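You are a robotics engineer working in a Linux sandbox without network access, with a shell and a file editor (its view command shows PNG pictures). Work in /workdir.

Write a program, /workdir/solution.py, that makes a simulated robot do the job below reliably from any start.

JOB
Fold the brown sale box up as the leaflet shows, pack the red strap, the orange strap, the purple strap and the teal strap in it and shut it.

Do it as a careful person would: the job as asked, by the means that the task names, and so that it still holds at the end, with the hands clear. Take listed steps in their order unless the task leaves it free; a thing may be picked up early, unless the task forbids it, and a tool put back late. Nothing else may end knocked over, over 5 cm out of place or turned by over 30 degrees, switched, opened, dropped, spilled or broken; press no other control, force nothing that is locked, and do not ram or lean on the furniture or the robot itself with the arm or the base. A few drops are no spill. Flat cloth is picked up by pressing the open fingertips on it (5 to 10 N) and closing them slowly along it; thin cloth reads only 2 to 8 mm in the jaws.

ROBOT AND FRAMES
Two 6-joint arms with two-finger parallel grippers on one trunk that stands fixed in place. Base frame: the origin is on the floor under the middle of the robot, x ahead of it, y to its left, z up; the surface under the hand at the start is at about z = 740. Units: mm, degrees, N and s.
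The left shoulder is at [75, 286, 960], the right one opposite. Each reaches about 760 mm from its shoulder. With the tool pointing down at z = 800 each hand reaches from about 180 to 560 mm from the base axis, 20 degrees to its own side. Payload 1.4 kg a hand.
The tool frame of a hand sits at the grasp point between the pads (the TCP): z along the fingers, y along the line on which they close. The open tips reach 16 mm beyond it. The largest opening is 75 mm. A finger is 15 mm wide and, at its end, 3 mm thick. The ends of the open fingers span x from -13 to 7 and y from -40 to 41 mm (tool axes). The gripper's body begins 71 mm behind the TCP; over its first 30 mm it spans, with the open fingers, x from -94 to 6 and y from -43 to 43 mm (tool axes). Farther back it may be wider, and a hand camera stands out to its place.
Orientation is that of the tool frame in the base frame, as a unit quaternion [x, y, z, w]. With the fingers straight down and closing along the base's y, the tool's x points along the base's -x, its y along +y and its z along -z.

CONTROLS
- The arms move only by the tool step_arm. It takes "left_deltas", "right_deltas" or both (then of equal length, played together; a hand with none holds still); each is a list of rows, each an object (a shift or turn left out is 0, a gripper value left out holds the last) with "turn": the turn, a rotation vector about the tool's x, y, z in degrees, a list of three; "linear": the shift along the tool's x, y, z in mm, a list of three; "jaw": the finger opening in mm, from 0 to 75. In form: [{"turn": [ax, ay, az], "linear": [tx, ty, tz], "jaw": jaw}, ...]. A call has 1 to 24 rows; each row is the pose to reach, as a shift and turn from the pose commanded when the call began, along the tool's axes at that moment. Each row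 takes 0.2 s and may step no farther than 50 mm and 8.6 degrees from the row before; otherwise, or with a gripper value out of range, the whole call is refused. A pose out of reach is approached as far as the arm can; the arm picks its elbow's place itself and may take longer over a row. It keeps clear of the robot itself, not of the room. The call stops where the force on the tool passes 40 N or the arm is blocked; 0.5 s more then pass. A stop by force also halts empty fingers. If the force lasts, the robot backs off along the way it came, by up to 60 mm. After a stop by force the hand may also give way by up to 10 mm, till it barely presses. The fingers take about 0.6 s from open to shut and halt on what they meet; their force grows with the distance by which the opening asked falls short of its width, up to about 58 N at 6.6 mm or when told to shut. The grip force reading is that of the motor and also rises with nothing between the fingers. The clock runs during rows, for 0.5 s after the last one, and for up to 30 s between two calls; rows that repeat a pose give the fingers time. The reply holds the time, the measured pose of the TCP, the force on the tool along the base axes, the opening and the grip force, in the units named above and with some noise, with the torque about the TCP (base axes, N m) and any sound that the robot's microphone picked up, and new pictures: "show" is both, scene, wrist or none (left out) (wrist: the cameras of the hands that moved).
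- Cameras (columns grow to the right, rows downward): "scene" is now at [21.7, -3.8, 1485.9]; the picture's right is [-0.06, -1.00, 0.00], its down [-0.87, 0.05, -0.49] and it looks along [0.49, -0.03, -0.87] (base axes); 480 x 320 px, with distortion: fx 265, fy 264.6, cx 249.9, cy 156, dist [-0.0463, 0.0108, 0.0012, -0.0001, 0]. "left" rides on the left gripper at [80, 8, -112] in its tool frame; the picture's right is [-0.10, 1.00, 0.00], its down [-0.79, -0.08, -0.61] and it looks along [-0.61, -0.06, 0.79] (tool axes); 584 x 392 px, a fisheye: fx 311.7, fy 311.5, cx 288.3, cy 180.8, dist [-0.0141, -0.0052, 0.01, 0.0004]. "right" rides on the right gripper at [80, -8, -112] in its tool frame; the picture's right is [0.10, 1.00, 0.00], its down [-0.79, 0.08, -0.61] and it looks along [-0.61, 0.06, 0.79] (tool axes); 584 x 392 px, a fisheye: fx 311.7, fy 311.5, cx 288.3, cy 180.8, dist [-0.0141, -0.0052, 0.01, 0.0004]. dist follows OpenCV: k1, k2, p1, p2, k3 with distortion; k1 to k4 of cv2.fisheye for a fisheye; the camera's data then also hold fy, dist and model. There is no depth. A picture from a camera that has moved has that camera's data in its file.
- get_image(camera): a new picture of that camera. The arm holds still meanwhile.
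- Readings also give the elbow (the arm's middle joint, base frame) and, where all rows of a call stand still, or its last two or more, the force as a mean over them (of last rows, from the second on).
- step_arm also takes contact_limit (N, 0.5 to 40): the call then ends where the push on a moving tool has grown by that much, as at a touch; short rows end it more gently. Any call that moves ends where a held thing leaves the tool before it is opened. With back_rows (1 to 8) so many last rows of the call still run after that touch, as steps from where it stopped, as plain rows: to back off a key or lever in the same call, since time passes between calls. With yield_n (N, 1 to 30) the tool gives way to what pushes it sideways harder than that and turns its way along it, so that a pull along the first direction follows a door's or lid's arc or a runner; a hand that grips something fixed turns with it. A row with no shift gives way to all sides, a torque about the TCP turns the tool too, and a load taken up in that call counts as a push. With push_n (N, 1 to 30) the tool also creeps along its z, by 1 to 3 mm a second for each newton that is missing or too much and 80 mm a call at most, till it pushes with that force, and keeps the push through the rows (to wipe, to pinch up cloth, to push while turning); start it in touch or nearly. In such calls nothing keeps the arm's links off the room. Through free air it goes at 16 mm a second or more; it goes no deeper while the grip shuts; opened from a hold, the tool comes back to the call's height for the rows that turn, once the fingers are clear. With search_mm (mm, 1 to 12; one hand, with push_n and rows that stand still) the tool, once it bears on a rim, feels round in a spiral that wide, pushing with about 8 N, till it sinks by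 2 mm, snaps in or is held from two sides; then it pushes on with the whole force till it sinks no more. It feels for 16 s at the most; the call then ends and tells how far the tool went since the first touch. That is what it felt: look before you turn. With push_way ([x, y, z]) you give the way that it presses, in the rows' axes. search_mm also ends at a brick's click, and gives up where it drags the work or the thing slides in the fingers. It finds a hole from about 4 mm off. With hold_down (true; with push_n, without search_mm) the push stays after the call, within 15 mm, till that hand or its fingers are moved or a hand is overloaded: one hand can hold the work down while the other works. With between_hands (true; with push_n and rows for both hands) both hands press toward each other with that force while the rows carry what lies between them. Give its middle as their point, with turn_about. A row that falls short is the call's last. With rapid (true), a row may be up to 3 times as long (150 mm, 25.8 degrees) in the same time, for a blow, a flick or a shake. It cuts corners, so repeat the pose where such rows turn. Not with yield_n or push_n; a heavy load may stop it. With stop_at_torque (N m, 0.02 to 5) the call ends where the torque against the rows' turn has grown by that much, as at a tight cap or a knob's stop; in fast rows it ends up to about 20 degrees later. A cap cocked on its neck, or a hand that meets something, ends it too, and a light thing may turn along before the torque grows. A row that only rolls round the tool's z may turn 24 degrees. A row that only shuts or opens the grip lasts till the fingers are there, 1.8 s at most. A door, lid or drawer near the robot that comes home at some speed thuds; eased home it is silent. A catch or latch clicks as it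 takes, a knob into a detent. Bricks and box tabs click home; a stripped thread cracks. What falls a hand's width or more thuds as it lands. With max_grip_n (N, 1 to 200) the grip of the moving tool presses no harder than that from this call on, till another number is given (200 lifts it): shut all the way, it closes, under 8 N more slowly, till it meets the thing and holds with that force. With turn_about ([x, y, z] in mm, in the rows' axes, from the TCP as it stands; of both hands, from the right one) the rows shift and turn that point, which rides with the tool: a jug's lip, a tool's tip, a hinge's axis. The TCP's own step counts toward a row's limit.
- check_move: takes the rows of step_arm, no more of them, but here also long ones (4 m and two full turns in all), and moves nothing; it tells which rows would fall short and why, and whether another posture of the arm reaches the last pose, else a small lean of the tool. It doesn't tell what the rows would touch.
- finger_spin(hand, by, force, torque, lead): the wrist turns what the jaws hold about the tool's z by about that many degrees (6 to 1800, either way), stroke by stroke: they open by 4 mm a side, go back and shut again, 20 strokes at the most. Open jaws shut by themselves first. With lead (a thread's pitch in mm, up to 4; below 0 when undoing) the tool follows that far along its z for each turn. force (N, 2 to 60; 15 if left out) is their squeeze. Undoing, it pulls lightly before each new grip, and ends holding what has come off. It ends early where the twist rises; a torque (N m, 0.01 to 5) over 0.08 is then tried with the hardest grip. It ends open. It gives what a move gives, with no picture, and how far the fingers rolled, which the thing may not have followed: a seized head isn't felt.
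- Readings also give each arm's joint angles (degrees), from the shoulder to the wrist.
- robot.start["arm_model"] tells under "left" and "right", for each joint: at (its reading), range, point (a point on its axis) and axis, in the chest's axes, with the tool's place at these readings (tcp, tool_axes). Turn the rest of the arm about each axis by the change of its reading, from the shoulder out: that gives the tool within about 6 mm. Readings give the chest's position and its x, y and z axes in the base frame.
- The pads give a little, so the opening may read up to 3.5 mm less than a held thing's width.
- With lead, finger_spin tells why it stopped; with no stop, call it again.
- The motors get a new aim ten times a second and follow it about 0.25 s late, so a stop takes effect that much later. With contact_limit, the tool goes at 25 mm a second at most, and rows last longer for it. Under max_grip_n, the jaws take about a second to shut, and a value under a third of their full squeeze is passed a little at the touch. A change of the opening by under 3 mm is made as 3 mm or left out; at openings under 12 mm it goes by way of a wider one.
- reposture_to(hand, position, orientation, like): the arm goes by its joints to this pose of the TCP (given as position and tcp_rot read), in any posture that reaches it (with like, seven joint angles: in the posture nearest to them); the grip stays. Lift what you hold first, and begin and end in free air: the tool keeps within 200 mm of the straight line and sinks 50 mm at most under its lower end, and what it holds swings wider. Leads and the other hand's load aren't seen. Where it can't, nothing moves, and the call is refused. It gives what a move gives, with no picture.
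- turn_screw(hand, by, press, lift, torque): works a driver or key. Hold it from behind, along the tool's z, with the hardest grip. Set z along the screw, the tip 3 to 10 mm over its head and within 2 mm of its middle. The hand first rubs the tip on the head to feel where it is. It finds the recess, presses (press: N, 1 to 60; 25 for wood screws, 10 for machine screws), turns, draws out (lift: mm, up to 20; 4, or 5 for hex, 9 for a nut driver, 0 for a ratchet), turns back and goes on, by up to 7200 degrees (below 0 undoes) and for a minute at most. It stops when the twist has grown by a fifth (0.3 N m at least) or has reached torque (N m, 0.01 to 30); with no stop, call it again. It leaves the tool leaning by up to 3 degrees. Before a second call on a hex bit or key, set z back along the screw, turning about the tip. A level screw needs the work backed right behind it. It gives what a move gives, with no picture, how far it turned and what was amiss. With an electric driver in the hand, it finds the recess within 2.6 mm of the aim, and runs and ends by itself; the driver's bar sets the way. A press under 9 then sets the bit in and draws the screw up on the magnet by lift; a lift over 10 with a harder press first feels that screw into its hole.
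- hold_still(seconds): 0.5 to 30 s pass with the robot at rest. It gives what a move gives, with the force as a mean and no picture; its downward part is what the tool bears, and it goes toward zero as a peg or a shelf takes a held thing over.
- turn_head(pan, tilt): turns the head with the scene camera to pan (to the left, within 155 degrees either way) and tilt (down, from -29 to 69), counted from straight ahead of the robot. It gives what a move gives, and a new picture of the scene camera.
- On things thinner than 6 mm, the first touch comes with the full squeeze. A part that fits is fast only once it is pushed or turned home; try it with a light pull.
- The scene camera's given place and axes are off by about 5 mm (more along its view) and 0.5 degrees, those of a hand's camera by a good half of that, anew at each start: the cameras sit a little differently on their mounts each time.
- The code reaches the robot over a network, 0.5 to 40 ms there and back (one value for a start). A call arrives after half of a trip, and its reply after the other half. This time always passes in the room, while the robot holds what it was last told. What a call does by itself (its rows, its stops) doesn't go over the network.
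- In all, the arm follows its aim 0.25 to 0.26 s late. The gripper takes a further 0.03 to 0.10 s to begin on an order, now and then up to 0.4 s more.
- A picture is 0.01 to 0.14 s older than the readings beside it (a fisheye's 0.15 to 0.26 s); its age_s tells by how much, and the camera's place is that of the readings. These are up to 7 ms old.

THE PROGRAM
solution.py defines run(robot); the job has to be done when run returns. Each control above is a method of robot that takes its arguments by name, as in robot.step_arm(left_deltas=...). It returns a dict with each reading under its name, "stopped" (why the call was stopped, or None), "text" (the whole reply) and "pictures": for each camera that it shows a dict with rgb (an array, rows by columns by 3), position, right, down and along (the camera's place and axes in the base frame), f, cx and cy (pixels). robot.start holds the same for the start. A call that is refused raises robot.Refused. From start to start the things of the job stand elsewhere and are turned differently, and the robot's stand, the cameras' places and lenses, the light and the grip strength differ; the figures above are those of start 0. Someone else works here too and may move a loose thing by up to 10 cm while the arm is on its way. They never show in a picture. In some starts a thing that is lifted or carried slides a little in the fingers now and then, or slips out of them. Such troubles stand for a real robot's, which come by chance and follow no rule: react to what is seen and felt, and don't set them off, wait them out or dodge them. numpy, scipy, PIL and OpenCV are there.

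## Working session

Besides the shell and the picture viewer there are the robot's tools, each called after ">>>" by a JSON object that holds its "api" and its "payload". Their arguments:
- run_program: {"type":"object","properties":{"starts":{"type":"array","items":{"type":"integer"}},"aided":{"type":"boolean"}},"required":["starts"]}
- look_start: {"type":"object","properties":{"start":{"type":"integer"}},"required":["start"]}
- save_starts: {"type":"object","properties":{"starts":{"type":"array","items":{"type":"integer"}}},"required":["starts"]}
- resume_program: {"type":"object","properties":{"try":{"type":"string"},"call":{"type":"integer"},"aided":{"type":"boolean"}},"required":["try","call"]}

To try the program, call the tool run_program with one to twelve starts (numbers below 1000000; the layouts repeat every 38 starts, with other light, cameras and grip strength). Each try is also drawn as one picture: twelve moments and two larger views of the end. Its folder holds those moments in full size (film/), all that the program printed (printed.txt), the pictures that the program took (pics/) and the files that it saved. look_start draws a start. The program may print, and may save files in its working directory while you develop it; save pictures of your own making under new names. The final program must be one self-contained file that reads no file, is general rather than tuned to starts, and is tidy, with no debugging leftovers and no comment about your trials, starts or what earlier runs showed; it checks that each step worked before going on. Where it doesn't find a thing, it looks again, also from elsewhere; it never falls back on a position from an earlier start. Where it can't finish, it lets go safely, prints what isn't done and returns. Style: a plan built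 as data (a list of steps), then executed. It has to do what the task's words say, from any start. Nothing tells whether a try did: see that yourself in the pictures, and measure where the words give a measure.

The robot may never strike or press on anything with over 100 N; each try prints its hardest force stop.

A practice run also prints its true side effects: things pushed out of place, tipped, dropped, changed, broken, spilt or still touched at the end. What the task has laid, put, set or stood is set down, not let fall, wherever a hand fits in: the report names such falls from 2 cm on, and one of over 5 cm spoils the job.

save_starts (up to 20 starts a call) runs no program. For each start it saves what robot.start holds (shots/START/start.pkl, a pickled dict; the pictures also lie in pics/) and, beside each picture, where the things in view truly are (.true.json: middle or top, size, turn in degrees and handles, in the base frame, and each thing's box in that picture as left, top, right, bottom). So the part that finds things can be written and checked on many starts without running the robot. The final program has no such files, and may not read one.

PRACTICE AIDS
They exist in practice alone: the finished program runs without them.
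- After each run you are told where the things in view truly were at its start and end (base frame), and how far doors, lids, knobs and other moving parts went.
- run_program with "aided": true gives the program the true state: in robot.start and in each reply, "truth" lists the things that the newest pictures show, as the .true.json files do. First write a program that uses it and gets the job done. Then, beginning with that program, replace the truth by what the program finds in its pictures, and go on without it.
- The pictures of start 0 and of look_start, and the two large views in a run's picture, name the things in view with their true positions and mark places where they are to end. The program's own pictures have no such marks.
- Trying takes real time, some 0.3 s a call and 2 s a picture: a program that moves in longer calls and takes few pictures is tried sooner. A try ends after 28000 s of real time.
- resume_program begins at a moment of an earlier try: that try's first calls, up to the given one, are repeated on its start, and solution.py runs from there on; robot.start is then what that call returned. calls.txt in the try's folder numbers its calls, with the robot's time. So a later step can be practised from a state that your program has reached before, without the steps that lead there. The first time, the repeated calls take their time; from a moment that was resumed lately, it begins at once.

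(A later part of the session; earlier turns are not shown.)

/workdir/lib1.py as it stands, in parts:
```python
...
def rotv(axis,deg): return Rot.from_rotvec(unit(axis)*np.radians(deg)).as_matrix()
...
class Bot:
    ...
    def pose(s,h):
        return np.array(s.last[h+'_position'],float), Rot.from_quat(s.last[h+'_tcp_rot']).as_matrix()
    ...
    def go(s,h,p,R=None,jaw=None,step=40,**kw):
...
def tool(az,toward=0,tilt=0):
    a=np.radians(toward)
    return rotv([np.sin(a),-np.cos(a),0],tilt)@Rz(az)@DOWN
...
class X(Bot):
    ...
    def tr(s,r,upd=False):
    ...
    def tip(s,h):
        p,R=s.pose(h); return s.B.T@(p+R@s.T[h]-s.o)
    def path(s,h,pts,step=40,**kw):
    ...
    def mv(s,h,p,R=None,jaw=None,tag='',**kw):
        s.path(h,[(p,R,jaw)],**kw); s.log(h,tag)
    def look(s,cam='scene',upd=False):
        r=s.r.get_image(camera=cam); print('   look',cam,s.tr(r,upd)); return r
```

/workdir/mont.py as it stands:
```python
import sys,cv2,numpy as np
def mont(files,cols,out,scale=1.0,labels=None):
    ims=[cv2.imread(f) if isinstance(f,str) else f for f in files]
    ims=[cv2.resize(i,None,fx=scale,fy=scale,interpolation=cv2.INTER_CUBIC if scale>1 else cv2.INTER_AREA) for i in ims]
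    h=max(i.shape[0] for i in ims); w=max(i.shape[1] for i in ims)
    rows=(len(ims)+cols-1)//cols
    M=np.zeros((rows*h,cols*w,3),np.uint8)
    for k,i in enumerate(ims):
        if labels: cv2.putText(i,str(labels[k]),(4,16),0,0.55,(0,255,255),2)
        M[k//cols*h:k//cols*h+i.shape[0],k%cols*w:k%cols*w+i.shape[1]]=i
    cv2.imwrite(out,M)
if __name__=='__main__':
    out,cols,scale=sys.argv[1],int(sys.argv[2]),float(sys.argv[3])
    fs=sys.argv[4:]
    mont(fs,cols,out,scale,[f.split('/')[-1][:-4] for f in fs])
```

```bash
cd /workdir; cat > show.py <<'E'
import sys,glob,cv2,os
from mont import mont
# usage: show.py run cam idx-slice cols scale [crop x0,y0,x1,y1]
run=sys.argv[1]; run=sorted(glob.glob('runs/*'))[-1] if run=='-' else glob.glob('runs/'+run+'*')[0]
fs=[f for f in sorted(glob.glob(run+'/pics/*.png'),key=lambda f:int(os.path.basename(f).split('_')[0])) if any(c in os.path.basename(f) for c in sys.argv[2].split(','))]
sel=sys.argv[3]
fs=eval('fs[%s]'%sel) if ':' in sel else [fs[int(i)] for i in sel.split(',')]
ims=[cv2.imread(f) for f in fs]
if len(sys.argv)>6:
    x0,y0,x1,y1=map(int,sys.argv[6].split(',')); ims=[i[y0:y1,x0:x1] for i in ims]
mont(ims,int(sys.argv[4]),'v/a.png',float(sys.argv[5]),[os.path.basename(f)[:-4] for f in fs])
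E
python3 show.py - right 1:7 3 2 280,60,500,230
```

```text
(no output)
```

View /workdir/v/a.png

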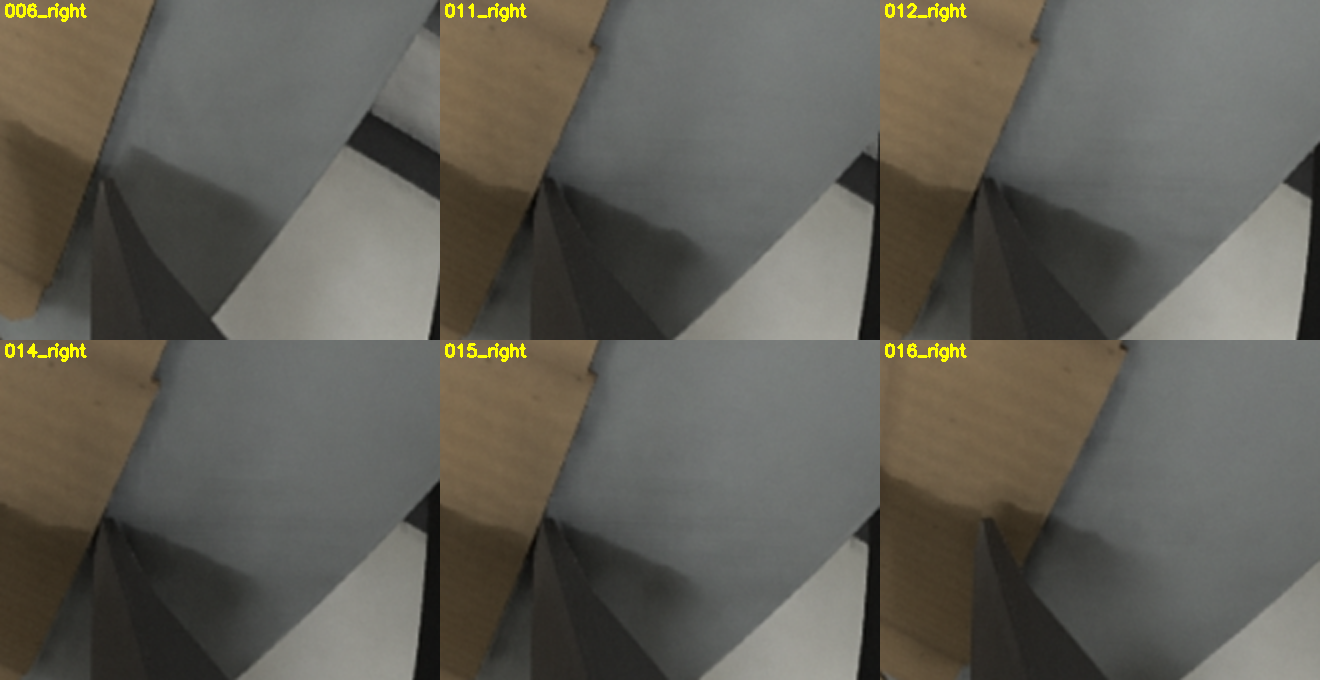

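```bash
cd /workdir; cat lib1.py > solution.py; cat >> solution.py <<'E'
def run(robot):
    b=X(robot)
    H=tool(-90,-90,15)
    b.mv('left',[0,0,120],H,75)
    b.T['right']=np.array([-3,-37.5,16])
    Wk=tool(0,90,55)
    b.mv('right',[0,-205,100],Wk,75)
    b.mv('left',[0,0,20])
    b.mv('left',[0,0,-22],step=5)
    b.mv('right',[0,-203,20],show='both')
    b.mv('right',[0,-203,0],step=5)
    for y in (-195,-187,-179): b.mv('right',[0,y,2],step=3)
    b.look('right')
    for y,z in ((-175,5),(-172,8),(-170,14),(-168,22),(-160,30)): b.mv('right',[0,y,z],step=3,show='wrist')
    for y,z in ((-140,30),(-125,35)):
        b.mv('right',[0,y,z],step=8)
    b.look('right')
    b.mv('right',[0,-200,35],show='wrist')
E
```

```text
(no output)
```

>>> {"api": "run_program", "payload": {"starts": [4], "aided": true}}

```text
start 4: the program ran to its end; ended at 23 s after 19 calls; force stops 0; side effects: sale box is still touched; picture: runs/009_start4/film.png
truly, at the start (base frame, mm): brown sale box middle [377.0, -51.0, 741.0], turned -4.0 degrees; red strap middle [252.0, 300.0, 750.0], turned 112.0 degrees; brown sale box inside top [377.0, -49.0, 743.0], turned -4.0 degrees; orange strap middle [444.0, 344.0, 750.0], turned 3.0 degrees; purple strap middle [552.0, -445.0, 750.0], turned -88.0 degrees; teal strap middle [548.0, -303.0, 750.0], turned -80.0 degrees; brown sale box wall top middle [368.0, -190.0, 741.0], turned to -0.0 degrees (shut 90.0, open 0.0); brown sale box inner wall middle [366.0, -217.0, 741.0], turned to 0.0 degrees (shut 90.0, open 0.0); brown sale box front wall middle [370.0, -162.0, 741.0], turned to -0.0 degrees (shut 90.0, open 0.0); brown sale box left lid wing middle [296.0, 175.0, 741.0], turned to 0.0 degrees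 (shut 90.0, open 0.0); brown sale box left back ear middle [279.0, 66.0, 741.0], turned to 0.0 degrees (shut 90.0, open 0.0); brown sale box left front ear middle [264.0, -156.0, 741.0], turned to -0.0 degrees (shut 90.0, open 0.0); brown sale box lid middle [391.0, 166.0, 741.0], turned to 0.0 degrees (shut 90.0, open 0.0); brown sale box back wall middle [384.0, 60.0, 741.0], turned to -0.0 degrees (shut 90.0, open 0.0); brown sale box right front ear middle [475.0, -170.0, 741.0], turned to -0.0 degrees (shut 90.0, open 0.0); brown sale box left side middle [271.0, -44.0, 741.0], turned to 0.0 degrees (shut 90.0, open 0.0)
truly, at the end (base frame, mm): brown sale box middle [378.0, -49.0, 741.0], turned -4.0 degrees; red strap middle [252.0, 300.0, 750.0], turned 112.0 degrees; brown sale box inside top [379.0, -48.0, 743.0], turned -4.0 degrees; orange strap middle [444.0, 344.0, 750.0], turned 3.0 degrees; purple strap middle [552.0, -445.0, 750.0], turned -88.0 degrees; teal strap middle [548.0, -303.0, 750.0], turned -80.0 degrees; brown sale box inner wall middle [366.0, -215.0, 742.0], turned to 0.0 degrees (shut 90.0, open 0.0); brown sale box wall top middle [368.0, -188.0, 741.0], turned to -0.0 degrees (shut 90.0, open 0.0); brown sale box back wall middle [387.0, 62.0, 741.0], turned to 0.0 degrees (shut 90.0, open 0.0); brown sale box right side middle [484.0, -57.0, 742.0], turned to 0.0 degrees (shut 90.0, open 0.0); brown sale box front wall middle [370.0, -160.0, 742.0], turned to -0.0 degrees (shut 90.0, open 0.0); brown sale box left side middle [273.0, -41.0, 742.0], turned to 0.0 degrees (shut 90.0, open 0.0); brown sale box right back ear middle [492.0, 53.0, 742.0], turned to 0.0 degrees (shut 90.0, open 0.0); brown sale box left front ear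 middle [264.0, -154.0, 742.0], turned to 0.0 degrees (shut 90.0, open 0.0); brown sale box left back ear middle [281.0, 69.0, 742.0], turned to 0.0 degrees (shut 90.0, open 0.0); brown sale box right front ear middle [476.0, -169.0, 742.0], turned to 0.0 degrees (shut 90.0, open 0.0)
truly, parts that move: brown sale box wall top turns from 90 (shut) to 0 (open) degrees: -0 at the start, -0 to -0 on the way, -0 at the end; brown sale box inner wall turns from 90 (shut) to 0 (open) degrees: 0 at the start, 0 to 0 on the way, 0 at the end; brown sale box front wall turns from 90 (shut) to 0 (open) degrees: -0 at the start, -0 to -0 on the way, -0 at the end; brown sale box left lid wing turns from 90 (shut) to 0 (open) degrees: 0 at the start, 0 to 0 on the way, 0 at the end; brown sale box left back ear turns from 90 (shut) to 0 (open) degrees: 0 at the start, 0 to 0 on the way, 0 at the end; brown sale box left front ear turns from 90 (shut) to 0 (open) degrees: -0 at the start, -0 to -0 on the way, 0 at the end; brown sale box lid turns from 90 (shut) to 0 (open) degrees: 0 at the start, 0 to 0 on the way, 0 at the end; brown sale box back wall turns from 90 (shut) to 0 (open) degrees: -0 at the start, -0 to -0 on the way, 0 at the end
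 l 0,0,120 tip 1.5,3.5,123.5 F -8,6,-2 w75 box 377 -51 741 y-4 t0
 r -0,-205,100 tip -2.2,-205.1,99.7 F -3,2,-0 w75 box 377 -51 741 y-4 t0
 l 0,0,20 tip 3.7,-0.0,27.7 F 4,-4,-0 w75 box 377 -51 741 y-4 t0
 l 0,0,-22 tip 4.0,-1.1,7.6 F -3,2,10 w75 box 377 -51 741 y-4 t0
 r -0,-203,20 tip 1.9,-205.3,22.9 F -1,-0,2 w75 box 377 -51 741 y-4 t0
 r -0,-203,0 tip 1.8,-205.5,6.6 F 2,-2,5 w75 box 377 -51 741 y-4 t0
 r 0,-195,2 tip 2.6,-203.7,6.9 F 3,-7,4 w75 box 377 -51 741 y-4 t0
 r 0,-187,2 tip 4.2,-198.7,6.8 F 2,-8,5 w75 box 377 -51 741 y-4 t0
 r -0,-179,2 tip 6.0,-192.7,6.6 F 3,-9,3 w75 box 377 -51 741 y-4 t0
   look right box 377 -51 741 y-4 t0
 r -0,-175,5 tip 6.1,-186.4,6.9 F 3,-6,3 w75 box 378 -51 741 y-4 t0
 r 0,-172,8 tip 5.1,-185.2,7.1 F 2,-8,4 w75 box 378 -49 741 y-4 t0
 r 0,-170,14 tip 4.9,-184.7,7.5 F 3,-7,1 w75 box 378 -49 741 y-4 t0
 r 0,-168,22 tip 2.1,-171.7,14.9 F 2,-1,-2 w75 box 378 -49 741 y-4 t0
 r -0,-160,30 tip -0.5,-163.5,24.5 F 2,-2,-2 w75 box 378 -49 741 y-4 t0
 r 0,-140,30 tip -1.8,-142.5,25.5 F 2,-1,-2 w75 box 378 -49 741 y-4 t0
 r 0,-125,35 tip -2.0,-127.5,31.1 F 3,-1,-2 w75 box 378 -49 741 y-4 t0
   look right box 378 -49 741 y-4 t0
 r 0,-200,35 tip 0.1,-199.1,37.5 F -4,1,1 w75 box 378 -49 741 y-4 t0
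```

```bash
cd /workdir; python3 show.py - right 2:8 3 3 130,80,290,200
```

```text
(no output)
```

View /workdir/v/a.png

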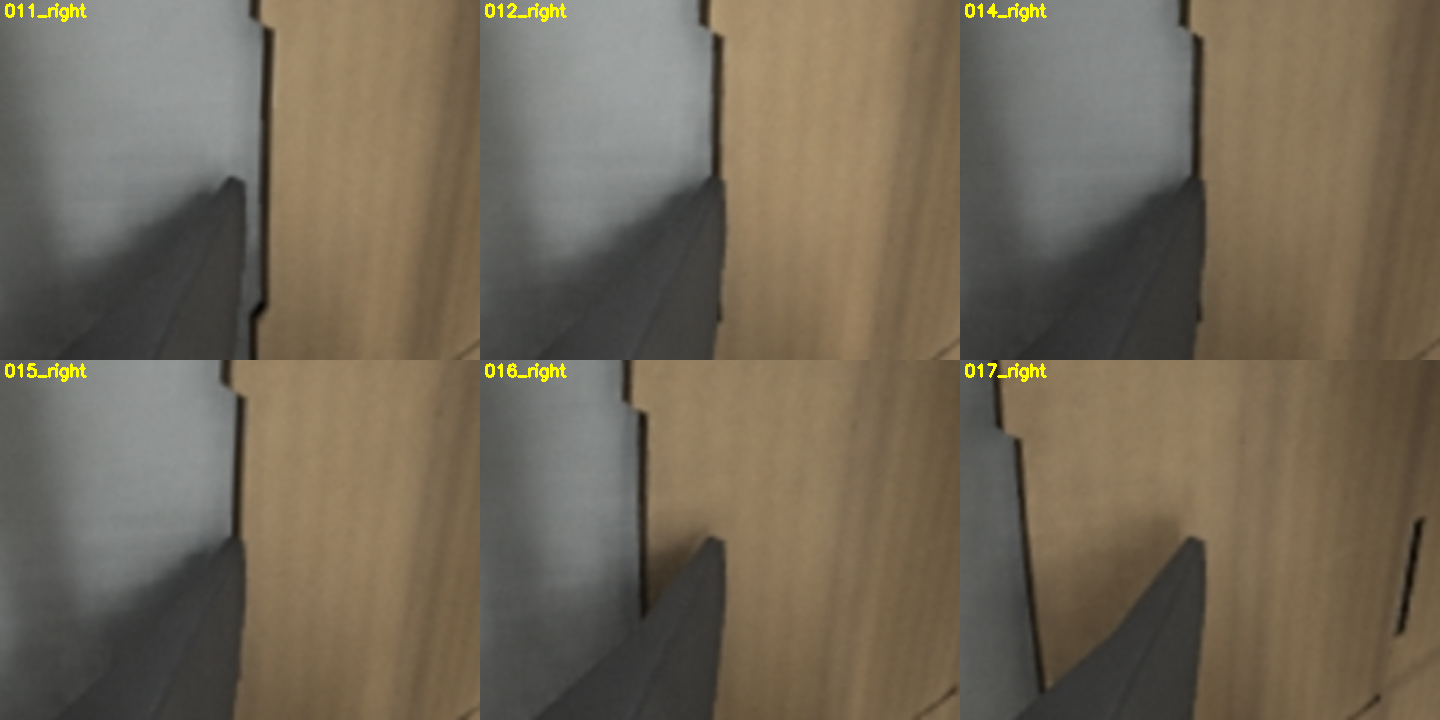

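```bash
cd /workdir; cat lib1.py > solution.py; cat >> solution.py <<'E'
def trial(b,edge,n,tilt,lean=0,push=16,az=None):
    b.tr(b.last,True)
    e=np.array([*edge,0.]); n=np.array([*n,0.]); up=np.array([0,0,1.])
    tw=np.degrees(np.arctan2(n[1],n[0]))
    R=tool(az,tw,tilt)
    if lean: R=rotv(n,lean)@R
    b.T['right']=np.array([-3,-20*np.sign(R[:,1]@n),16])
    print('--- trial',edge,tilt,lean)
    b.path('right',[(e-9*n+80*up,R,40)])
    b.path('right',[(e-9*n+15*up,)])
    b.mv('right',e-9*n-2*up,step=5)
    b.mv('right',e+push*n+2*up,step=3)
    for k,z in ((0,7),(2,12),(4,18),(6,26)): b.mv('right',e+(push+k)*n+z*up,step=2,show='wrist' if z==18 else 'none')
    b.mv('right',e-15*n+26*up)
    b.path('right',[(e-15*n+80*up,)])
def run(robot):
    b=X(robot)
    H=tool(-90,-90,25)
    b.mv('left',[0,20,120],H,75)
    b.mv('left',[0,20,20])
    b.mv('left',[0,20,-30],step=5)
    trial(b,(0,-189),(0,1),3,az=0)
    trial(b,(-106,-141),(0,1),3,az=0)
    trial(b,(-131,-50),(1,0),3,lean=10,az=90)
E
```

```text
(no output)
```

>>> {"api": "run_program", "payload": {"starts": [4], "aided": true}}

```text
start 4: the program ran to its end; ended at 45 s after 33 calls; force stops 0; side effects: sale box is still touched; picture: runs/010_start4/film.png
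truly, at the start (base frame, mm): brown sale box middle [377.0, -51.0, 741.0], turned -4.0 degrees; red strap middle [252.0, 300.0, 750.0], turned 112.0 degrees; brown sale box inside top [377.0, -49.0, 743.0], turned -4.0 degrees; orange strap middle [444.0, 344.0, 750.0], turned 3.0 degrees; purple strap middle [552.0, -445.0, 750.0], turned -88.0 degrees; teal strap middle [548.0, -303.0, 750.0], turned -80.0 degrees; brown sale box wall top middle [368.0, -190.0, 741.0], turned to -0.0 degrees (shut 90.0, open 0.0); brown sale box inner wall middle [366.0, -217.0, 741.0], turned to 0.0 degrees (shut 90.0, open 0.0); brown sale box front wall middle [370.0, -162.0, 741.0], turned to -0.0 degrees (shut 90.0, open 0.0); brown sale box left lid wing middle [296.0, 175.0, 741.0], turned to 0.0 degrees (shut 90.0, open 0.0); brown sale box left back ear middle [279.0, 66.0, 741.0], turned to 0.0 degrees (shut 90.0, open 0.0); brown sale box left front ear middle [264.0, -156.0, 741.0], turned to -0.0 degrees (shut 90.0, open 0.0); brown sale box lid middle [391.0, 166.0, 741.0], turned to 0.0 degrees (shut 90.0, open 0.0); brown sale box back wall middle [384.0, 60.0, 741.0], turned to -0.0 degrees (shut 90.0, open 0.0); brown sale box right front ear middle [475.0, -170.0, 741.0], turned to -0.0 degrees (shut 90.0, open 0.0); brown sale box left side middle [271.0, -44.0, 741.0], turned to 0.0 degrees (shut 90.0, open 0.0)
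truly, at the end (base frame, mm): brown sale box middle [382.0, -56.0, 741.0], turned -3.0 degrees; red strap middle [252.0, 300.0, 750.0], turned 112.0 degrees; brown sale box inside top [382.0, -55.0, 743.0], turned -3.0 degrees; orange strap middle [444.0, 344.0, 750.0], turned 3.0 degrees; purple strap middle [552.0, -445.0, 750.0], turned -88.0 degrees; teal strap middle [548.0, -303.0, 750.0], turned -80.0 degrees; brown sale box back wall middle [388.0, 55.0, 742.0], turned to 0.0 degrees (shut 90.0, open 0.0); brown sale box right side middle [488.0, -62.0, 742.0], turned to 0.0 degrees (shut 90.0, open 0.0); brown sale box left side middle [276.0, -51.0, 742.0], turned to 1.1 degrees (shut 90.0, open 0.0); brown sale box left front ear middle [271.0, -163.0, 742.0], turned to 0.0 degrees (shut 90.0, open 0.0); brown sale box right back ear middle [494.0, 49.0, 742.0], turned to 0.0 degrees (shut 90.0, open 0.0); brown sale box left back ear middle [282.0, 60.0, 742.0], turned to 0.0 degrees (shut 90.0, open 0.0); brown sale box front wall middle [377.0, -167.0, 742.0], turned to 0.0 degrees (shut 90.0, open 0.0); brown sale box wall top middle [375.0, -195.0, 742.0], turned to -0.0 degrees (shut 90.0, open 0.0); brown sale box lid middle [394.0, 161.0, 742.0], turned to -0.0 degrees (shut 90.0, open 0.0); brown sale box right front ear middle [482.0, -174.0, 742.0], turned to 0.0 degrees (shut 90.0, open 0.0)
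truly, parts that move: brown sale box wall top turns from 90 (shut) to 0 (open) degrees: -0 at the start, -0 to -0 on the way, -0 at the end; brown sale box inner wall turns from 90 (shut) to 0 (open) degrees: 0 at the start, 0 to 0 on the way, -0 at the end; brown sale box front wall turns from 90 (shut) to 0 (open) degrees: -0 at the start, -0 to -0 on the way, 0 at the end; brown sale box left lid wing turns from 90 (shut) to 0 (open) degrees: 0 at the start, 0 to 0 on the way, 0 at the end; brown sale box left back ear turns from 90 (shut) to 0 (open) degrees: 0 at the start, 0 to 0 on the way, 0 at the end; brown sale box left front ear turns from 90 (shut) to 0 (open) degrees: -0 at the start, -0 to -0 on the way, 0 at the end; brown sale box lid turns from 90 (shut) to 0 (open) degrees: 0 at the start, 0 to 0 on the way, -0 at the end; brown sale box back wall turns from 90 (shut) to 0 (open) degrees: -0 at the start, -0 to -0 on the way, 0 at the end
 l -0,20,120 tip 0.1,24.7,122.8 F -3,1,1 w75 box 377 -51 741 y-4 t0
 l -0,20,20 tip 4.5,20.0,27.3 F -0,-0,2 w75 box 377 -51 741 y-4 t0
 l -0,20,-30 tip 6.1,18.7,8.1 F -6,5,17 w75 box 378 -52 741 y-4 t0
--- trial (0, -189) 3 0
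 r 0,-198,-2 tip 2.9,-197.5,3.5 F 0,0,1 w40 box 378 -53 741 y-4 t0
 r -0,-173,2 tip 1.3,-176.2,3.7 F -1,-1,-0 w40 box 379 -53 741 y-4 t0
 r -0,-173,7 tip -0.6,-176.3,4.8 F -2,-1,0 w40 box 379 -53 741 y-4 t0
 r 0,-171,12 tip -2.6,-175.5,6.9 F 1,-0,-2 w40 box 379 -53 741 y-4 t0
 r 0,-169,18 tip -3.2,-173.6,10.4 F 0,0,-2 w40 box 379 -53 741 y-4 t0
 r 0,-167,26 tip -2.7,-171.4,19.5 F 2,1,-2 w40 box 379 -53 741 y-4 t0
 r -0,-204,26 tip -1.1,-205.1,23.1 F 2,0,-1 w40 box 379 -53 741 y-4 t0
--- trial (-106, -141) 3 0
 r -106,-150,-2 tip -104.6,-149.5,1.6 F -1,-1,4 w40 box 379 -53 741 y-4 t0
 r -106,-125,2 tip -107.0,-132.4,3.5 F -2,-2,2 w40 box 379 -53 741 y-4 t0
 r -106,-125,7 tip -107.3,-130.8,4.2 F -2,-2,-1 w40 box 379 -54 741 y-4 t0
 r -106,-123,12 tip -107.2,-128.4,7.2 F 2,1,-2 w40 box 379 -54 741 y-4 t0
 r -106,-121,18 tip -107.4,-126.5,13.3 F -0,-1,-2 w40 box 379 -54 741 y-4 t0
 r -106,-119,26 tip -107.3,-124.3,21.3 F -1,-1,-2 w40 box 379 -54 741 y-4 t0
 r -106,-156,26 tip -106.4,-156.6,24.7 F 1,2,-1 w40 box 379 -54 741 y-4 t0
--- trial (-131, -50) 3 10
 r -140,-50,-2 tip -137.5,-48.2,1.9 F 1,-1,5 w40 box 380 -54 741 y-4 t0
 r -115,-50,2 tip -129.4,-51.3,3.0 F -5,-2,2 w40 box 381 -55 741 y-3 t0
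 r -115,-50,7 tip -129.6,-51.3,3.5 F -5,-1,-2 w40 box 381 -55 741 y-3 t0
 r -113,-50,12 tip -127.9,-53.7,5.2 F -2,0,-2 w40 box 382 -56 741 y-3 t0 LS 1
 r -111,-50,18 tip -119.6,-52.6,9.4 F -0,1,-3 w40 box 382 -56 741 y-3 t0 LS 1
  !! ['right hand out of reach, approached as far as the arm can: row 2 (row 2: the arm would meet the other arm; short by 3.0 mm and 0.0 degrees)']
  STOP None
 r -119,-53,10 tip -119.5,-52.6,9.5 F -1,1,-2 w40 box 382 -56 741 y-3 t0 LS 1
 r -146,-50,26 tip -136.0,-43.2,30.5 F 2,3,-1 w40 box 382 -56 741 y-3 t0 LS 1
```

```bash
cd /workdir; cat lib1.py > solution.py; cat >> solution.py <<'E'
def ang(b,h,R):
    return Rot.from_matrix(b.B.T@b.pose(h)[1]@R.T).as_rotvec(degrees=True)
def trial(b,h,sx,y,grip,lean,press=24):
    b.tr(b.last,True)
    az=90 if h=='right' else -90
    R=tool(az,az,lean)
    n=np.array([-sx,0,0.])
    sg=np.sign(R[:,1]@n)
    b.T[h]=np.array([-3,sg*37.5,16])
    print('--- trial',h,sx,grip)
    p=np.array([sx*63,y,0.]); up=np.array([0,0,1.])
    b.path(h,[(p+80*up,R,75)])
    b.path(h,[(p+20*up,)])
    b.mv(h,p-press*up,step=5,show='wrist'); print(ang(b,h,R))
    b.T[h]=np.array([-3,sg*33,16])
    b.mv(h,p-press*up,None,0,max_grip_n=grip,show='wrist'); print(ang(b,h,R))
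    for a in (5,10,15,20,28):
        b.mv(h,p-press*up,rotv([0,1,0],-sx*a)@R,show='wrist' if a in (10,20) else 'none'); print(ang(b,h,R))
    b.mv(h,p-press*up,None,75)
    b.mv(h,p+80*up,show='wrist')
    b.path(h,[([0,y-np.sign(az)*200,150],)])
def run(robot):
    b=X(robot)
    b.go('left',[300,300,1000])
    trial(b,'right',-1,0,10,10)
    trial(b,'right',1,0,16,10,30)
E
```

```text
(no output)
```

>>> {"api": "run_program", "payload": {"starts": [4], "aided": true}}

```text
start 4: the program ran to its end; ended at 33 s after 25 calls; force stops 0; side effects: none; picture: runs/011_start4/film.png
truly, at the start (base frame, mm): brown sale box middle [377.0, -51.0, 741.0], turned -4.0 degrees; red strap middle [252.0, 300.0, 750.0], turned 112.0 degrees; brown sale box inside top [377.0, -49.0, 743.0], turned -4.0 degrees; orange strap middle [444.0, 344.0, 750.0], turned 3.0 degrees; purple strap middle [552.0, -445.0, 750.0], turned -88.0 degrees; teal strap middle [548.0, -303.0, 750.0], turned -80.0 degrees; brown sale box wall top middle [368.0, -190.0, 741.0], turned to -0.0 degrees (shut 90.0, open 0.0); brown sale box inner wall middle [366.0, -217.0, 741.0], turned to 0.0 degrees (shut 90.0, open 0.0); brown sale box front wall middle [370.0, -162.0, 741.0], turned to -0.0 degrees (shut 90.0, open 0.0); brown sale box left lid wing middle [296.0, 175.0, 741.0], turned to 0.0 degrees (shut 90.0, open 0.0); brown sale box left back ear middle [279.0, 66.0, 741.0], turned to 0.0 degrees (shut 90.0, open 0.0); brown sale box left front ear middle [264.0, -156.0, 741.0], turned to -0.0 degrees (shut 90.0, open 0.0); brown sale box lid middle [391.0, 166.0, 741.0], turned to 0.0 degrees (shut 90.0, open 0.0); brown sale box back wall middle [384.0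, 60.0, 741.0], turned to -0.0 degrees (shut 90.0, open 0.0); brown sale box right front ear middle [475.0, -170.0, 741.0], turned to -0.0 degrees (shut 90.0, open 0.0); brown sale box left side middle [271.0, -44.0, 741.0], turned to 0.0 degrees (shut 90.0, open 0.0)
truly, at the end (base frame, mm): brown sale box middle [391.0, -50.0, 742.0], turned -3.0 degrees; red strap middle [252.0, 300.0, 750.0], turned 112.0 degrees; brown sale box inside top [391.0, -48.0, 743.0], turned -3.0 degrees; orange strap middle [444.0, 344.0, 750.0], turned 3.0 degrees; purple strap middle [552.0, -445.0, 750.0], turned -88.0 degrees; teal strap middle [548.0, -303.0, 750.0], turned -80.0 degrees; brown sale box inner wall middle [383.0, -217.0, 742.0], turned to 0.0 degrees (shut 90.0, open 0.0); brown sale box wall top middle [385.0, -189.0, 742.0], turned to 0.0 degrees (shut 90.0, open 0.0); brown sale box front wall middle [386.0, -161.0, 742.0], turned to 0.0 degrees (shut 90.0, open 0.0); brown sale box right front ear middle [492.0, -167.0, 742.0], turned to 0.0 degrees (shut 90.0, open 0.0); brown sale box left front ear middle [280.0, -158.0, 743.0], turned to 0.0 degrees (shut 90.0, open 0.0); brown sale box lid flap middle [405.0, 268.0, 741.0], turned to 0.0 degrees (shut 90.0, open 0.0); brown sale box left lid wing middle [304.0, 174.0, 742.0], turned to 0.0 degrees (shut 90.0, open 0.0); brown sale box right side middle [497.0, -55.0, 742.0], turned to 0.0 degrees (shut 90.0, open 0.0); brown sale box left side middle [285.0, -46.0, 743.0], turned to 4.4 degrees (shut 90.0, open 0.0); brown sale box lid middle [400.0, 167.0, 741.0], turned to 0.0 degrees (shut 90.0, open 0.0)
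truly, parts that move: brown sale box wall top turns from 90 (shut) to 0 (open) degrees: -0 at the start, -0 to -0 on the way, 0 at the end; brown sale box inner wall turns from 90 (shut) to 0 (open) degrees: 0 at the start, 0 to 0 on the way, 0 at the end; brown sale box front wall turns from 90 (shut) to 0 (open) degrees: -0 at the start, -0 to -0 on the way, 0 at the end; brown sale box left lid wing turns from 90 (shut) to 0 (open) degrees: 0 at the start, 0 to 0 on the way, 0 at the end; brown sale box left back ear turns from 90 (shut) to 0 (open) degrees: 0 at the start, 0 to 0 on the way, 0 at the end; brown sale box left front ear turns from 90 (shut) to 0 (open) degrees: -0 at the start, -0 to -0 on the way, 0 at the end; brown sale box lid turns from 90 (shut) to 0 (open) degrees: 0 at the start, 0 to 0 on the way, 0 at the end; brown sale box back wall turns from 90 (shut) to 0 (open) degrees: -0 at the start, -0 to -0 on the way, -0 at the end
--- trial right -1 10
 r -63,-0,-24 tip -61.3,1.3,3.2 F -2,-5,20 w75 box 377 -51 741 y-4 t0
[ 0.  -0.3 -0.7]
 r -63,-0,-24 tip -67.1,0.6,2.3 F -6,-3,20 w68 box 376 -51 741 y-4 t0
[-0.1  0.6 -0.7]
 r -63,-0,-24 tip -67.4,0.9,2.4 F -8,-3,17 w68 box 376 -51 741 y-4 t0 LS 5
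[-0.6  4.5 -0.6]
 r -63,-0,-24 tip -67.8,1.1,3.3 F -6,-3,18 w66 box 376 -51 741 y-4 t0 LS 13
[-0.8 10.1 -0.6]
 r -63,-0,-24 tip -67.5,1.2,4.3 F -6,-2,15 w65 box 376 -51 741 y-4 t0 LS 20
[-0.8 14.8 -0.6]
 r -63,-0,-24 tip -61.1,2.2,2.9 F -1,-3,14 w47 box 374 -51 741 y-4 t0 LS 4
[ 0.3 20.  -1.2]
 r -63,-0,-24 tip -56.9,3.9,-0.2 F 1,0,8 w27 box 372 -51 741 y-4 t0 LS 4
[ 0.9 27.1 -1.1]
 r -63,-0,-24 tip -75.7,2.6,9.8 F -3,-1,14 w74 box 372 -51 741 y-4 t0 LS 4
 r -63,-0,80 tip -66.8,0.6,75.1 F 0,-0,-3 w75 box 373 -51 742 y-4 t0 LS 4
  !! ['right hand out of reach, approached as far as the arm can: row 6 (row 6: joint 4 at its end (1 is at the shoulder); short by 13.0 mm and 0.0 degrees)']
  STOP None
--- trial right 1 16
 r 63,0,-30 tip 69.4,2.1,4.4 F -2,-0,10 w75 box 373 -51 741 y-4 t0 LS 4
[ 0.9 -1.4  0.4]
 r 63,0,-30 tip 66.8,2.4,3.9 F 3,2,9 w49 box 377 -52 741 y-4 t0 LS 4
[ 0.7 -0.7  0.1]
 r 63,0,-30 tip 65.1,1.5,2.4 F 1,1,7 w38 box 379 -52 741 y-4 t0 LS 4
[ 0.3 -4.9  0.1]
 r 63,0,-30 tip 65.3,2.1,-0.8 F -0,1,10 w26 box 384 -52 741 y-3 t0 LS 4
[  0.3 -10.3   0.5]
 r 63,0,-30 tip 68.3,2.8,-4.6 F -1,2,9 w18 box 390 -52 742 y-2 t0 LS 4
[  0.1 -16.2   0.6]
 r 63,0,-30 tip 71.2,3.6,-11.4 F -3,0,4 w0 box 397 -52 742 y-2 t0 LS 4
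[  0.4 -22.    0.6]
 r 63,0,-30 tip 74.7,5.2,-15.8 F 3,2,2 w0 box 399 -52 741 y-1 t0 LS 4
[  0.7 -30.4   0. ]
 r 63,0,-30 tip 98.2,10.4,3.8 F 2,0,4 w75 box 393 -50 741 y-2 t0 LS 4
 r 63,0,80 tip 65.0,-7.3,80.5 F -0,-1,-3 w75 box 391 -50 742 y-3 t0 LS 4
```

```bash
cd /workdir; cat lib1.py > solution.py; cat >> solution.py <<'E'
up=np.array([0,0,1.])
def squeeze(b,h,sx,y,grip,lean,angs,press=24):
    b.tr(b.last,True)
    az=90 if h=='right' else -90
    R=tool(az,az,lean)
    n=np.array([-sx,0,0.])
    sg=np.sign(R[:,1]@n)
    b.T[h]=np.array([-3,sg*37.5,16])
    p=np.array([sx*63,y,0.])
    b.path(h,[(p+50*up,R,75)])
    b.path(h,[(p+20*up,)])
    b.mv(h,p-press*up,step=5)
    b.T[h]=np.array([-3,sg*33,16])
    b.mv(h,p-press*up,None,0,max_grip_n=grip)
    for a in angs:
        b.mv(h,p-press*up,rotv([0,1,0],-sx*a)@R)
    b.mv(h,p-press*up,None,75)
    b.mv(h,p+50*up,show='wrist')
def run(robot):
    b=X(robot)
    b.go('left',[300,300,1000])
    squeeze(b,'right',-1,0,10,10,(8,14))
    squeeze(b,'right',-1,0,10,10,(10,18,25))
    b.T['right']=np.array([-3,37.5,16])
    Wk=rotv([0,1,0],-35)@tool(90,90,20)
    b.mv('right',[-150,-45,60],Wk,75)
    b.path('left',[([0,65,120],tool(-90,-90,30),75),([0,65,20],)])
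    b.mv('left',[0,65,-22],step=5)
    b.path('right',[([-150,-45,20],)])
    b.mv('right',[-145,-45,3],step=5)
    b.mv('right',[-122,-45,4],step=4,show='wrist')
    b.mv('right',[-112,-45,20],step=4)
    b.mv('right',[-100,-45,28],step=4)
    b.mv('right',[-135,-45,15],step=10)
    b.mv('right',[-100,-45,28],step=10)
    b.mv('right',[-80,-45,33],step=5)
    b.mv('right',[-125,-45,25],step=10)
    b.mv('right',[-80,-45,33],step=10)
    b.mv('right',[-60,-45,30],step=5,show='wrist')
    b.mv('right',[-110,-45,30],step=10)
    b.mv('right',[-60,-45,30],step=10)
    b.mv('right',[-48,-45,20],step=5)
    b.mv('right',[-70,-45,36],step=10)
    b.mv('right',[-110,-45,36],step=10,show='wrist')
    for t in (2,10,30):
        print(b.tr(robot.hold_still(seconds=t)))
E
```

```text
(no output)
```

>>> {"api": "run_program", "payload": {"starts": [4], "aided": true}}

```text
start 4: the program ran to its end; ended at 96 s after 40 calls; force stops 0; side effects: sale box is still touched; picture: runs/012_start4/film.png
truly, at the start (base frame, mm): brown sale box middle [377.0, -51.0, 741.0], turned -4.0 degrees; red strap middle [252.0, 300.0, 750.0], turned 112.0 degrees; brown sale box inside top [377.0, -49.0, 743.0], turned -4.0 degrees; orange strap middle [444.0, 344.0, 750.0], turned 3.0 degrees; purple strap middle [552.0, -445.0, 750.0], turned -88.0 degrees; teal strap middle [548.0, -303.0, 750.0], turned -80.0 degrees; brown sale box wall top middle [368.0, -190.0, 741.0], turned to -0.0 degrees (shut 90.0, open 0.0); brown sale box inner wall middle [366.0, -217.0, 741.0], turned to 0.0 degrees (shut 90.0, open 0.0); brown sale box front wall middle [370.0, -162.0, 741.0], turned to -0.0 degrees (shut 90.0, open 0.0); brown sale box left lid wing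 middle [296.0, 175.0, 741.0], turned to 0.0 degrees (shut 90.0, open 0.0); brown sale box left back ear middle [279.0, 66.0, 741.0], turned to 0.0 degrees (shut 90.0, open 0.0); brown sale box left front ear middle [264.0, -156.0, 741.0], turned to -0.0 degrees (shut 90.0, open 0.0); brown sale box lid middle [391.0, 166.0, 741.0], turned to 0.0 degrees (shut 90.0, open 0.0); brown sale box back wall middle [384.0, 60.0, 741.0], turned to -0.0 degrees (shut 90.0, open 0.0); brown sale box right front ear middle [475.0, -170.0, 741.0], turned to -0.0 degrees (shut 90.0, open 0.0); brown sale box left side middle [271.0, -44.0, 741.0], turned to 0.0 degrees (shut 90.0, open 0.0)
truly, at the end (base frame, mm): brown sale box middle [383.0, -59.0, 741.0], turned -4.0 degrees; red strap middle [252.0, 300.0, 750.0], turned 112.0 degrees; brown sale box inside top [383.0, -57.0, 743.0], turned -4.0 degrees; orange strap middle [444.0, 344.0, 750.0], turned 3.0 degrees; purple strap middle [552.0, -445.0, 750.0], turned -88.0 degrees; teal strap middle [548.0, -303.0, 750.0], turned -80.0 degrees; brown sale box back wall middle [390.0, 53.0, 742.0], turned to 0.0 degrees (shut 90.0, open 0.0); brown sale box left side middle [277.0, -52.0, 746.0], turned to 9.7 degrees (shut 90.0, open 0.0); brown sale box left front ear middle [270.0, -164.0, 746.0], turned to 0.0 degrees (shut 90.0, open 0.0); brown sale box right back ear middle [496.0, 45.0, 742.0], turned to 0.0 degrees (shut 90.0, open 0.0); brown sale box left back ear middle [285.0, 59.0, 746.0], turned to 0.0 degrees (shut 90.0, open 0.0); brown sale box right side middle [489.0, -65.0, 742.0], turned to 0.0 degrees (shut 90.0, open 0.0); brown sale box front wall middle [375.0, -170.0, 742.0], turned to 0.1 degrees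 (shut 90.0, open 0.0); brown sale box lid middle [397.0, 158.0, 742.0], turned to -0.0 degrees (shut 90.0, open 0.0); brown sale box wall top middle [374.0, -197.0, 742.0], turned to -0.0 degrees (shut 90.0, open 0.0); brown sale box right lid wing middle [493.0, 155.0, 742.0], turned to 0.0 degrees (shut 90.0, open 0.0)
truly, parts that move: brown sale box wall top turns from 90 (shut) to 0 (open) degrees: -0 at the start, -0 to -0 on the way, -0 at the end; brown sale box inner wall turns from 90 (shut) to 0 (open) degrees: 0 at the start, 0 to 0 on the way, -0 at the end; brown sale box front wall turns from 90 (shut) to 0 (open) degrees: -0 at the start, -0 to 0.1 on the way, 0.1 at the end; brown sale box left lid wing turns from 90 (shut) to 0 (open) degrees: 0 at the start, 0 to 0 on the way, 0 at the end; brown sale box left back ear turns from 90 (shut) to 0 (open) degrees: 0 at the start, 0 to 0 on the way, 0 at the end; brown sale box left front ear turns from 90 (shut) to 0 (open) degrees: -0 at the start, -0 to -0 on the way, 0 at the end; brown sale box lid turns from 90 (shut) to 0 (open) degrees: 0 at the start, 0 to 0 on the way, -0 at the end; brown sale box back wall turns from 90 (shut) to 0 (open) degrees: -0 at the start, -0 to -0 on the way, 0 at the end
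p -68.7,-2.8,43.1 F -1,1,-3 w75 box 378 -52 742 y-4 t0 LS 2
 r -63,-0,-24 tip -62.2,2.7,2.3 F -2,-3,19 w75 box 378 -52 742 y-4 t0 LS 2
 r -63,-0,-24 tip -67.1,2.0,1.8 F -4,-2,18 w71 box 376 -52 741 y-4 t0 LS 2
 r -63,-0,-24 tip -67.1,2.1,3.5 F -4,-0,19 w68 box 376 -52 741 y-4 t0 LS 15
 r -63,-0,-24 tip -66.6,2.2,5.1 F -6,-2,16 w67 box 376 -52 741 y-4 t0 LS 26
 r -63,-0,-24 tip -65.6,2.6,5.1 F -0,0,10 w56 box 378 -51 741 y-4 t0 LS 13
 r -63,-0,-24 tip -73.4,2.4,8.6 F -1,-1,16 w74 box 378 -51 741 y-4 t0 LS 13
 r -63,-0,50 tip -70.2,-0.6,43.8 F -1,0,-2 w75 box 378 -52 742 y-4 t0 LS 13
  !! ["right hand out of reach, approached as far as the arm can: row 8 (row 8: the arm would meet the robot's body; short by 6.0 mm and 5.0 degrees)"]
  STOP None
 r -149,-41,60 tip -148.7,-41.2,60.4 F 2,2,-1 w75 box 378 -52 742 y-4 t0 LS 13
 l 0,65,-22 tip 5.5,63.1,8.8 F -6,5,16 w75 box 379 -53 741 y-4 t0 LS 13
  !! ["right hand out of reach, approached as far as the arm can: row 1 (row 1: the arm would meet the robot's body; short by 20.0 mm and 0.0 degrees)"]
  STOP None
  !! ["right hand out of reach, approached as far as the arm can: row 1 (row 1: the arm would meet the robot's body; short by 4.0 mm and 0.0 degrees)"]
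  STOP None
 r -149,-41,60 tip -148.9,-41.4,60.4 F 2,1,0 w75 box 380 -53 741 y-4 t0 LS 13
 r -122,-45,4 tip -120.2,-41.4,9.6 F -2,1,3 w75 box 380 -54 741 y-4 t0 LS 7
 r -112,-45,20 tip -114.0,-48.0,17.5 F -1,-0,-5 w75 box 380 -54 741 y-4 t0 LS 10
 r -100,-45,28 tip -101.5,-48.1,24.9 F -1,1,-1 w75 box 380 -54 741 y-4 t0 LS 10
 r -135,-45,15 tip -134.1,-42.9,17.2 F 1,-0,1 w75 box 380 -54 741 y-4 t0 LS 10
 r -100,-45,28 tip -102.1,-48.4,24.9 F -0,3,-2 w75 box 380 -54 741 y-4 t0 LS 10
 r -80,-45,33 tip -80.8,-46.5,33.1 F -2,-1,-1 w75 box 380 -54 741 y-4 t0 LS 10
 r -125,-45,25 tip -125.3,-46.0,23.9 F 3,2,-2 w75 box 380 -55 741 y-4 t0 LS 10
 r -80,-45,33 tip -80.1,-44.9,36.5 F -2,-1,0 w75 box 381 -55 741 y-4 t0 LS 10
 r -60,-45,30 tip -62.7,-47.5,31.7 F -2,-1,1 w75 box 381 -55 741 y-4 t0 LS 10
 r -110,-45,30 tip -109.7,-44.6,29.2 F 3,3,-2 w75 box 381 -55 741 y-4 t0 LS 10
 r -60,-45,30 tip -62.0,-47.3,31.6 F -2,-1,2 w75 box 381 -55 741 y-4 t0 LS 10
 r -48,-45,20 tip -51.9,-49.1,21.1 F -2,-1,1 w75 box 381 -55 741 y-4 t0 LS 10
 r -70,-45,36 tip -67.4,-42.6,36.7 F 1,-0,-1 w75 box 381 -55 741 y-4 t0 LS 10
 r -110,-45,36 tip -107.9,-41.4,37.2 F 1,1,-3 w75 box 381 -55 741 y-4 t0 LS 10
box 381 -56 741 y-4 t0 LS 10
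box 382 -56 741 y-4 t0 LS 10
box 383 -59 741 y-4 t0 LS 10
```

```bash
cd /workdir; cat > ex.py <<'E'
up=np.array([0,0,1.])
def ratchet(b,h,sx,y,grip,lean,angs,press=24,inner=66):
    b.tr(b.last,True)
    az=90 if h=='right' else -90
    R=tool(az,az,lean)
    n=np.array([-sx,0,0.])
    sg=np.sign(R[:,1]@n)
    T=lambda w:np.array([-3,sg*w/2,16])
    b.T[h]=T(75)
    p=np.array([sx*inner,y,0.])
    b.path(h,[(p+70*up,R,75)])
    b.path(h,[(p+20*up,)])
    b.mv(h,p-press*up,step=5)
    wo=75
    for a in angs:
        b.path(h,[(p-press*up,None,0)],max_grip_n=grip)
        w=b.last[h+'_grip_width']; b.T[h]=T(w*0.9); s='  shut w%.0f %s'%(w,b.tr(b.last))
        b.path(h,[(p-press*up,rotv([0,1,0],-sx*a/2)@R),(p-press*up,rotv([0,1,0],-sx*a)@R)])
        w=b.last[h+'_grip_width']; s+=' | turn %d w%.0f %s'%(a,w,b.tr(b.last).split('t0')[-1])
        wo=min(75,w+25); b.T[h]=T(wo)
        b.path(h,[(p-press*up,None,wo),(p-press*up,None,wo),(p-press*up,R,wo)])
        print(s,'| rest',b.tr(b.last).split('t0')[-1],b.tip(h))
    b.mv(h,p+70*up,show='wrist')
E
cat lib1.py ex.py > solution.py; cat >> solution.py <<'E'
def run(robot):
    b=X(robot)
    b.go('left',[300,300,1000])
    ratchet(b,'right',-1,0,10,10,(16,22,28,28,20,10,15,20,25,30))
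    for t in (2,10,30):
        print(b.tr(robot.hold_still(seconds=t)))
E
```

```text
(no output)
```

>>> {"api": "run_program", "payload": {"starts": [4], "aided": true}}

```text
start 4: the program ran to its end; ended at 120 s after 38 calls; force stops 0; side effects: none; picture: runs/013_start4/film.png
truly, at the start (base frame, mm): brown sale box middle [377.0, -51.0, 741.0], turned -4.0 degrees; red strap middle [252.0, 300.0, 750.0], turned 112.0 degrees; brown sale box inside top [377.0, -49.0, 743.0], turned -4.0 degrees; orange strap middle [444.0, 344.0, 750.0], turned 3.0 degrees; purple strap middle [552.0, -445.0, 750.0], turned -88.0 degrees; teal strap middle [548.0, -303.0, 750.0], turned -80.0 degrees; brown sale box wall top middle [368.0, -190.0, 741.0], turned to -0.0 degrees (shut 90.0, open 0.0); brown sale box inner wall middle [366.0, -217.0, 741.0], turned to 0.0 degrees (shut 90.0, open 0.0); brown sale box front wall middle [370.0, -162.0, 741.0], turned to -0.0 degrees (shut 90.0, open 0.0); brown sale box left lid wing middle [296.0, 175.0, 741.0], turned to 0.0 degrees (shut 90.0, open 0.0); brown sale box left back ear middle [279.0, 66.0, 741.0], turned to 0.0 degrees (shut 90.0, open 0.0); brown sale box left front ear middle [264.0, -156.0, 741.0], turned to -0.0 degrees (shut 90.0, open 0.0); brown sale box lid middle [391.0, 166.0, 741.0], turned to 0.0 degrees (shut 90.0, open 0.0); brown sale box back wall middle [384.0, 60.0, 741.0], turned to -0.0 degrees (shut 90.0, open 0.0); brown sale box right front ear middle [475.0, -170.0, 741.0], turned to -0.0 degrees (shut 90.0, open 0.0); brown sale box left side middle [271.0, -44.0, 741.0], turned to 0.0 degrees (shut 90.0, open 0.0)
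truly, at the end (base frame, mm): brown sale box middle [382.0, -50.0, 742.0], turned -5.0 degrees; red strap middle [252.0, 300.0, 750.0], turned 112.0 degrees; brown sale box inside top [382.0, -48.0, 743.0], turned -5.0 degrees; orange strap middle [444.0, 344.0, 750.0], turned 3.0 degrees; purple strap middle [552.0, -445.0, 750.0], turned -88.0 degrees; teal strap middle [548.0, -303.0, 750.0], turned -80.0 degrees; brown sale box left side middle [278.0, -40.0, 751.0], turned to 23.6 degrees (shut 90.0, open 0.0); brown sale box left front ear middle [268.0, -152.0, 751.0], turned to 0.0 degrees (shut 90.0, open 0.0); brown sale box left back ear middle [289.0, 70.0, 751.0], turned to 0.0 degrees (shut 90.0, open 0.0); brown sale box front wall middle [371.0, -161.0, 742.0], turned to 0.0 degrees (shut 90.0, open 0.0); brown sale box back wall middle [392.0, 61.0, 742.0], turned to -0.0 degrees (shut 90.0, open 0.0); brown sale box wall top middle [369.0, -188.0, 742.0], turned to -0.0 degrees (shut 90.0, open 0.0); brown sale box inner wall middle [366.0, -216.0, 742.0], turned to -0.0 degrees (shut 90.0, open 0.0); brown sale box right side middle [487.0, -60.0, 742.0], turned to 0.0 degrees (shut 90.0, open 0.0); brown sale box left lid wing middle [307.0, 179.0, 742.0], turned to 0.0 degrees (shut 90.0, open 0.0); brown sale box right front ear middle [477.0, -172.0, 742.0], turned to 0.1 degrees (shut 90.0, open 0.0)
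truly, parts that move: brown sale box wall top turns from 90 (shut) to 0 (open) degrees: -0 at the start, -0 to -0 on the way, -0 at the end; brown sale box inner wall turns from 90 (shut) to 0 (open) degrees: 0 at the start, 0 to 0 on the way, -0 at the end; brown sale box front wall turns from 90 (shut) to 0 (open) degrees: -0 at the start, -0 to 0.1 on the way, 0 at the end; brown sale box left lid wing turns from 90 (shut) to 0 (open) degrees: 0 at the start, 0 to 0 on the way, 0 at the end; brown sale box left back ear turns from 90 (shut) to 0 (open) degrees: 0 at the start, 0 to 0 on the way, 0 at the end; brown sale box left front ear turns from 90 (shut) to 0 (open) degrees: -0 at the start, -0 to -0 on the way, 0 at the end; brown sale box lid turns from 90 (shut) to 0 (open) degrees: 0 at the start, 0 to 0 on the way, 0 at the end; brown sale box back wall turns from 90 (shut) to 0 (open) degrees: -0 at the start, -0 to -0 on the way, -0 at the end
 r -66,-0,-24 tip -63.9,1.1,3.3 F -2,-6,21 w75 box 377 -51 741 y-4 t0
  shut w61 box 375 -51 741 y-4 t0 | turn 16 w58  LS 21 | rest  LS 4 [-74.   -0.1   2. ]
  shut w59 box 373 -51 741 y-4 t0 LS 4 | turn 22 w32  LS 10 | rest  LS 10 [-82.8   0.8   2.8]
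  shut w49 box 376 -50 741 y-4 t0 LS 10 | turn 28 w45  LS 40 | rest  LS 15 [-85.9   0.3   2.7]
  shut w45 box 377 -50 742 y-4 t0 LS 15 | turn 28 w44  LS 47 | rest  LS 18 [-84.    0.8   2.5]
  shut w45 box 377 -50 742 y-4 t0 LS 18 | turn 20 w44  LS 42 | rest  LS 19 [-84.2   1.2   2.7]
  shut w45 box 376 -50 742 y-5 t0 LS 19 | turn 10 w45  LS 32 | rest  LS 19 [-80.4   2.2   2.4]
  shut w45 box 380 -50 742 y-5 t0 LS 19 | turn 15 w44  LS 38 | rest  LS 19 [-80.4   2.9   2.4]
  shut w45 box 380 -50 742 y-5 t0 LS 19 | turn 20 w44  LS 43 | rest  LS 19 [-80.3   3.4   2.4]
  shut w45 box 380 -50 742 y-5 t0 LS 19 | turn 25 w44  LS 48 | rest  LS 20 [-80.7   3.4   2.4]
  shut w44 box 380 -50 742 y-6 t0 LS 20 | turn 30 w43  LS 55 | rest  LS 24 [-80.9   3.8   2.4]
 r -66,-0,70 tip -69.9,0.5,64.2 F -0,0,-1 w68 box 382 -50 742 y-5 t0 LS 24
box 382 -50 742 y-5 t0 LS 24
box 382 -50 742 y-5 t0 LS 24
box 382 -50 742 y-5 t0 LS 24
```

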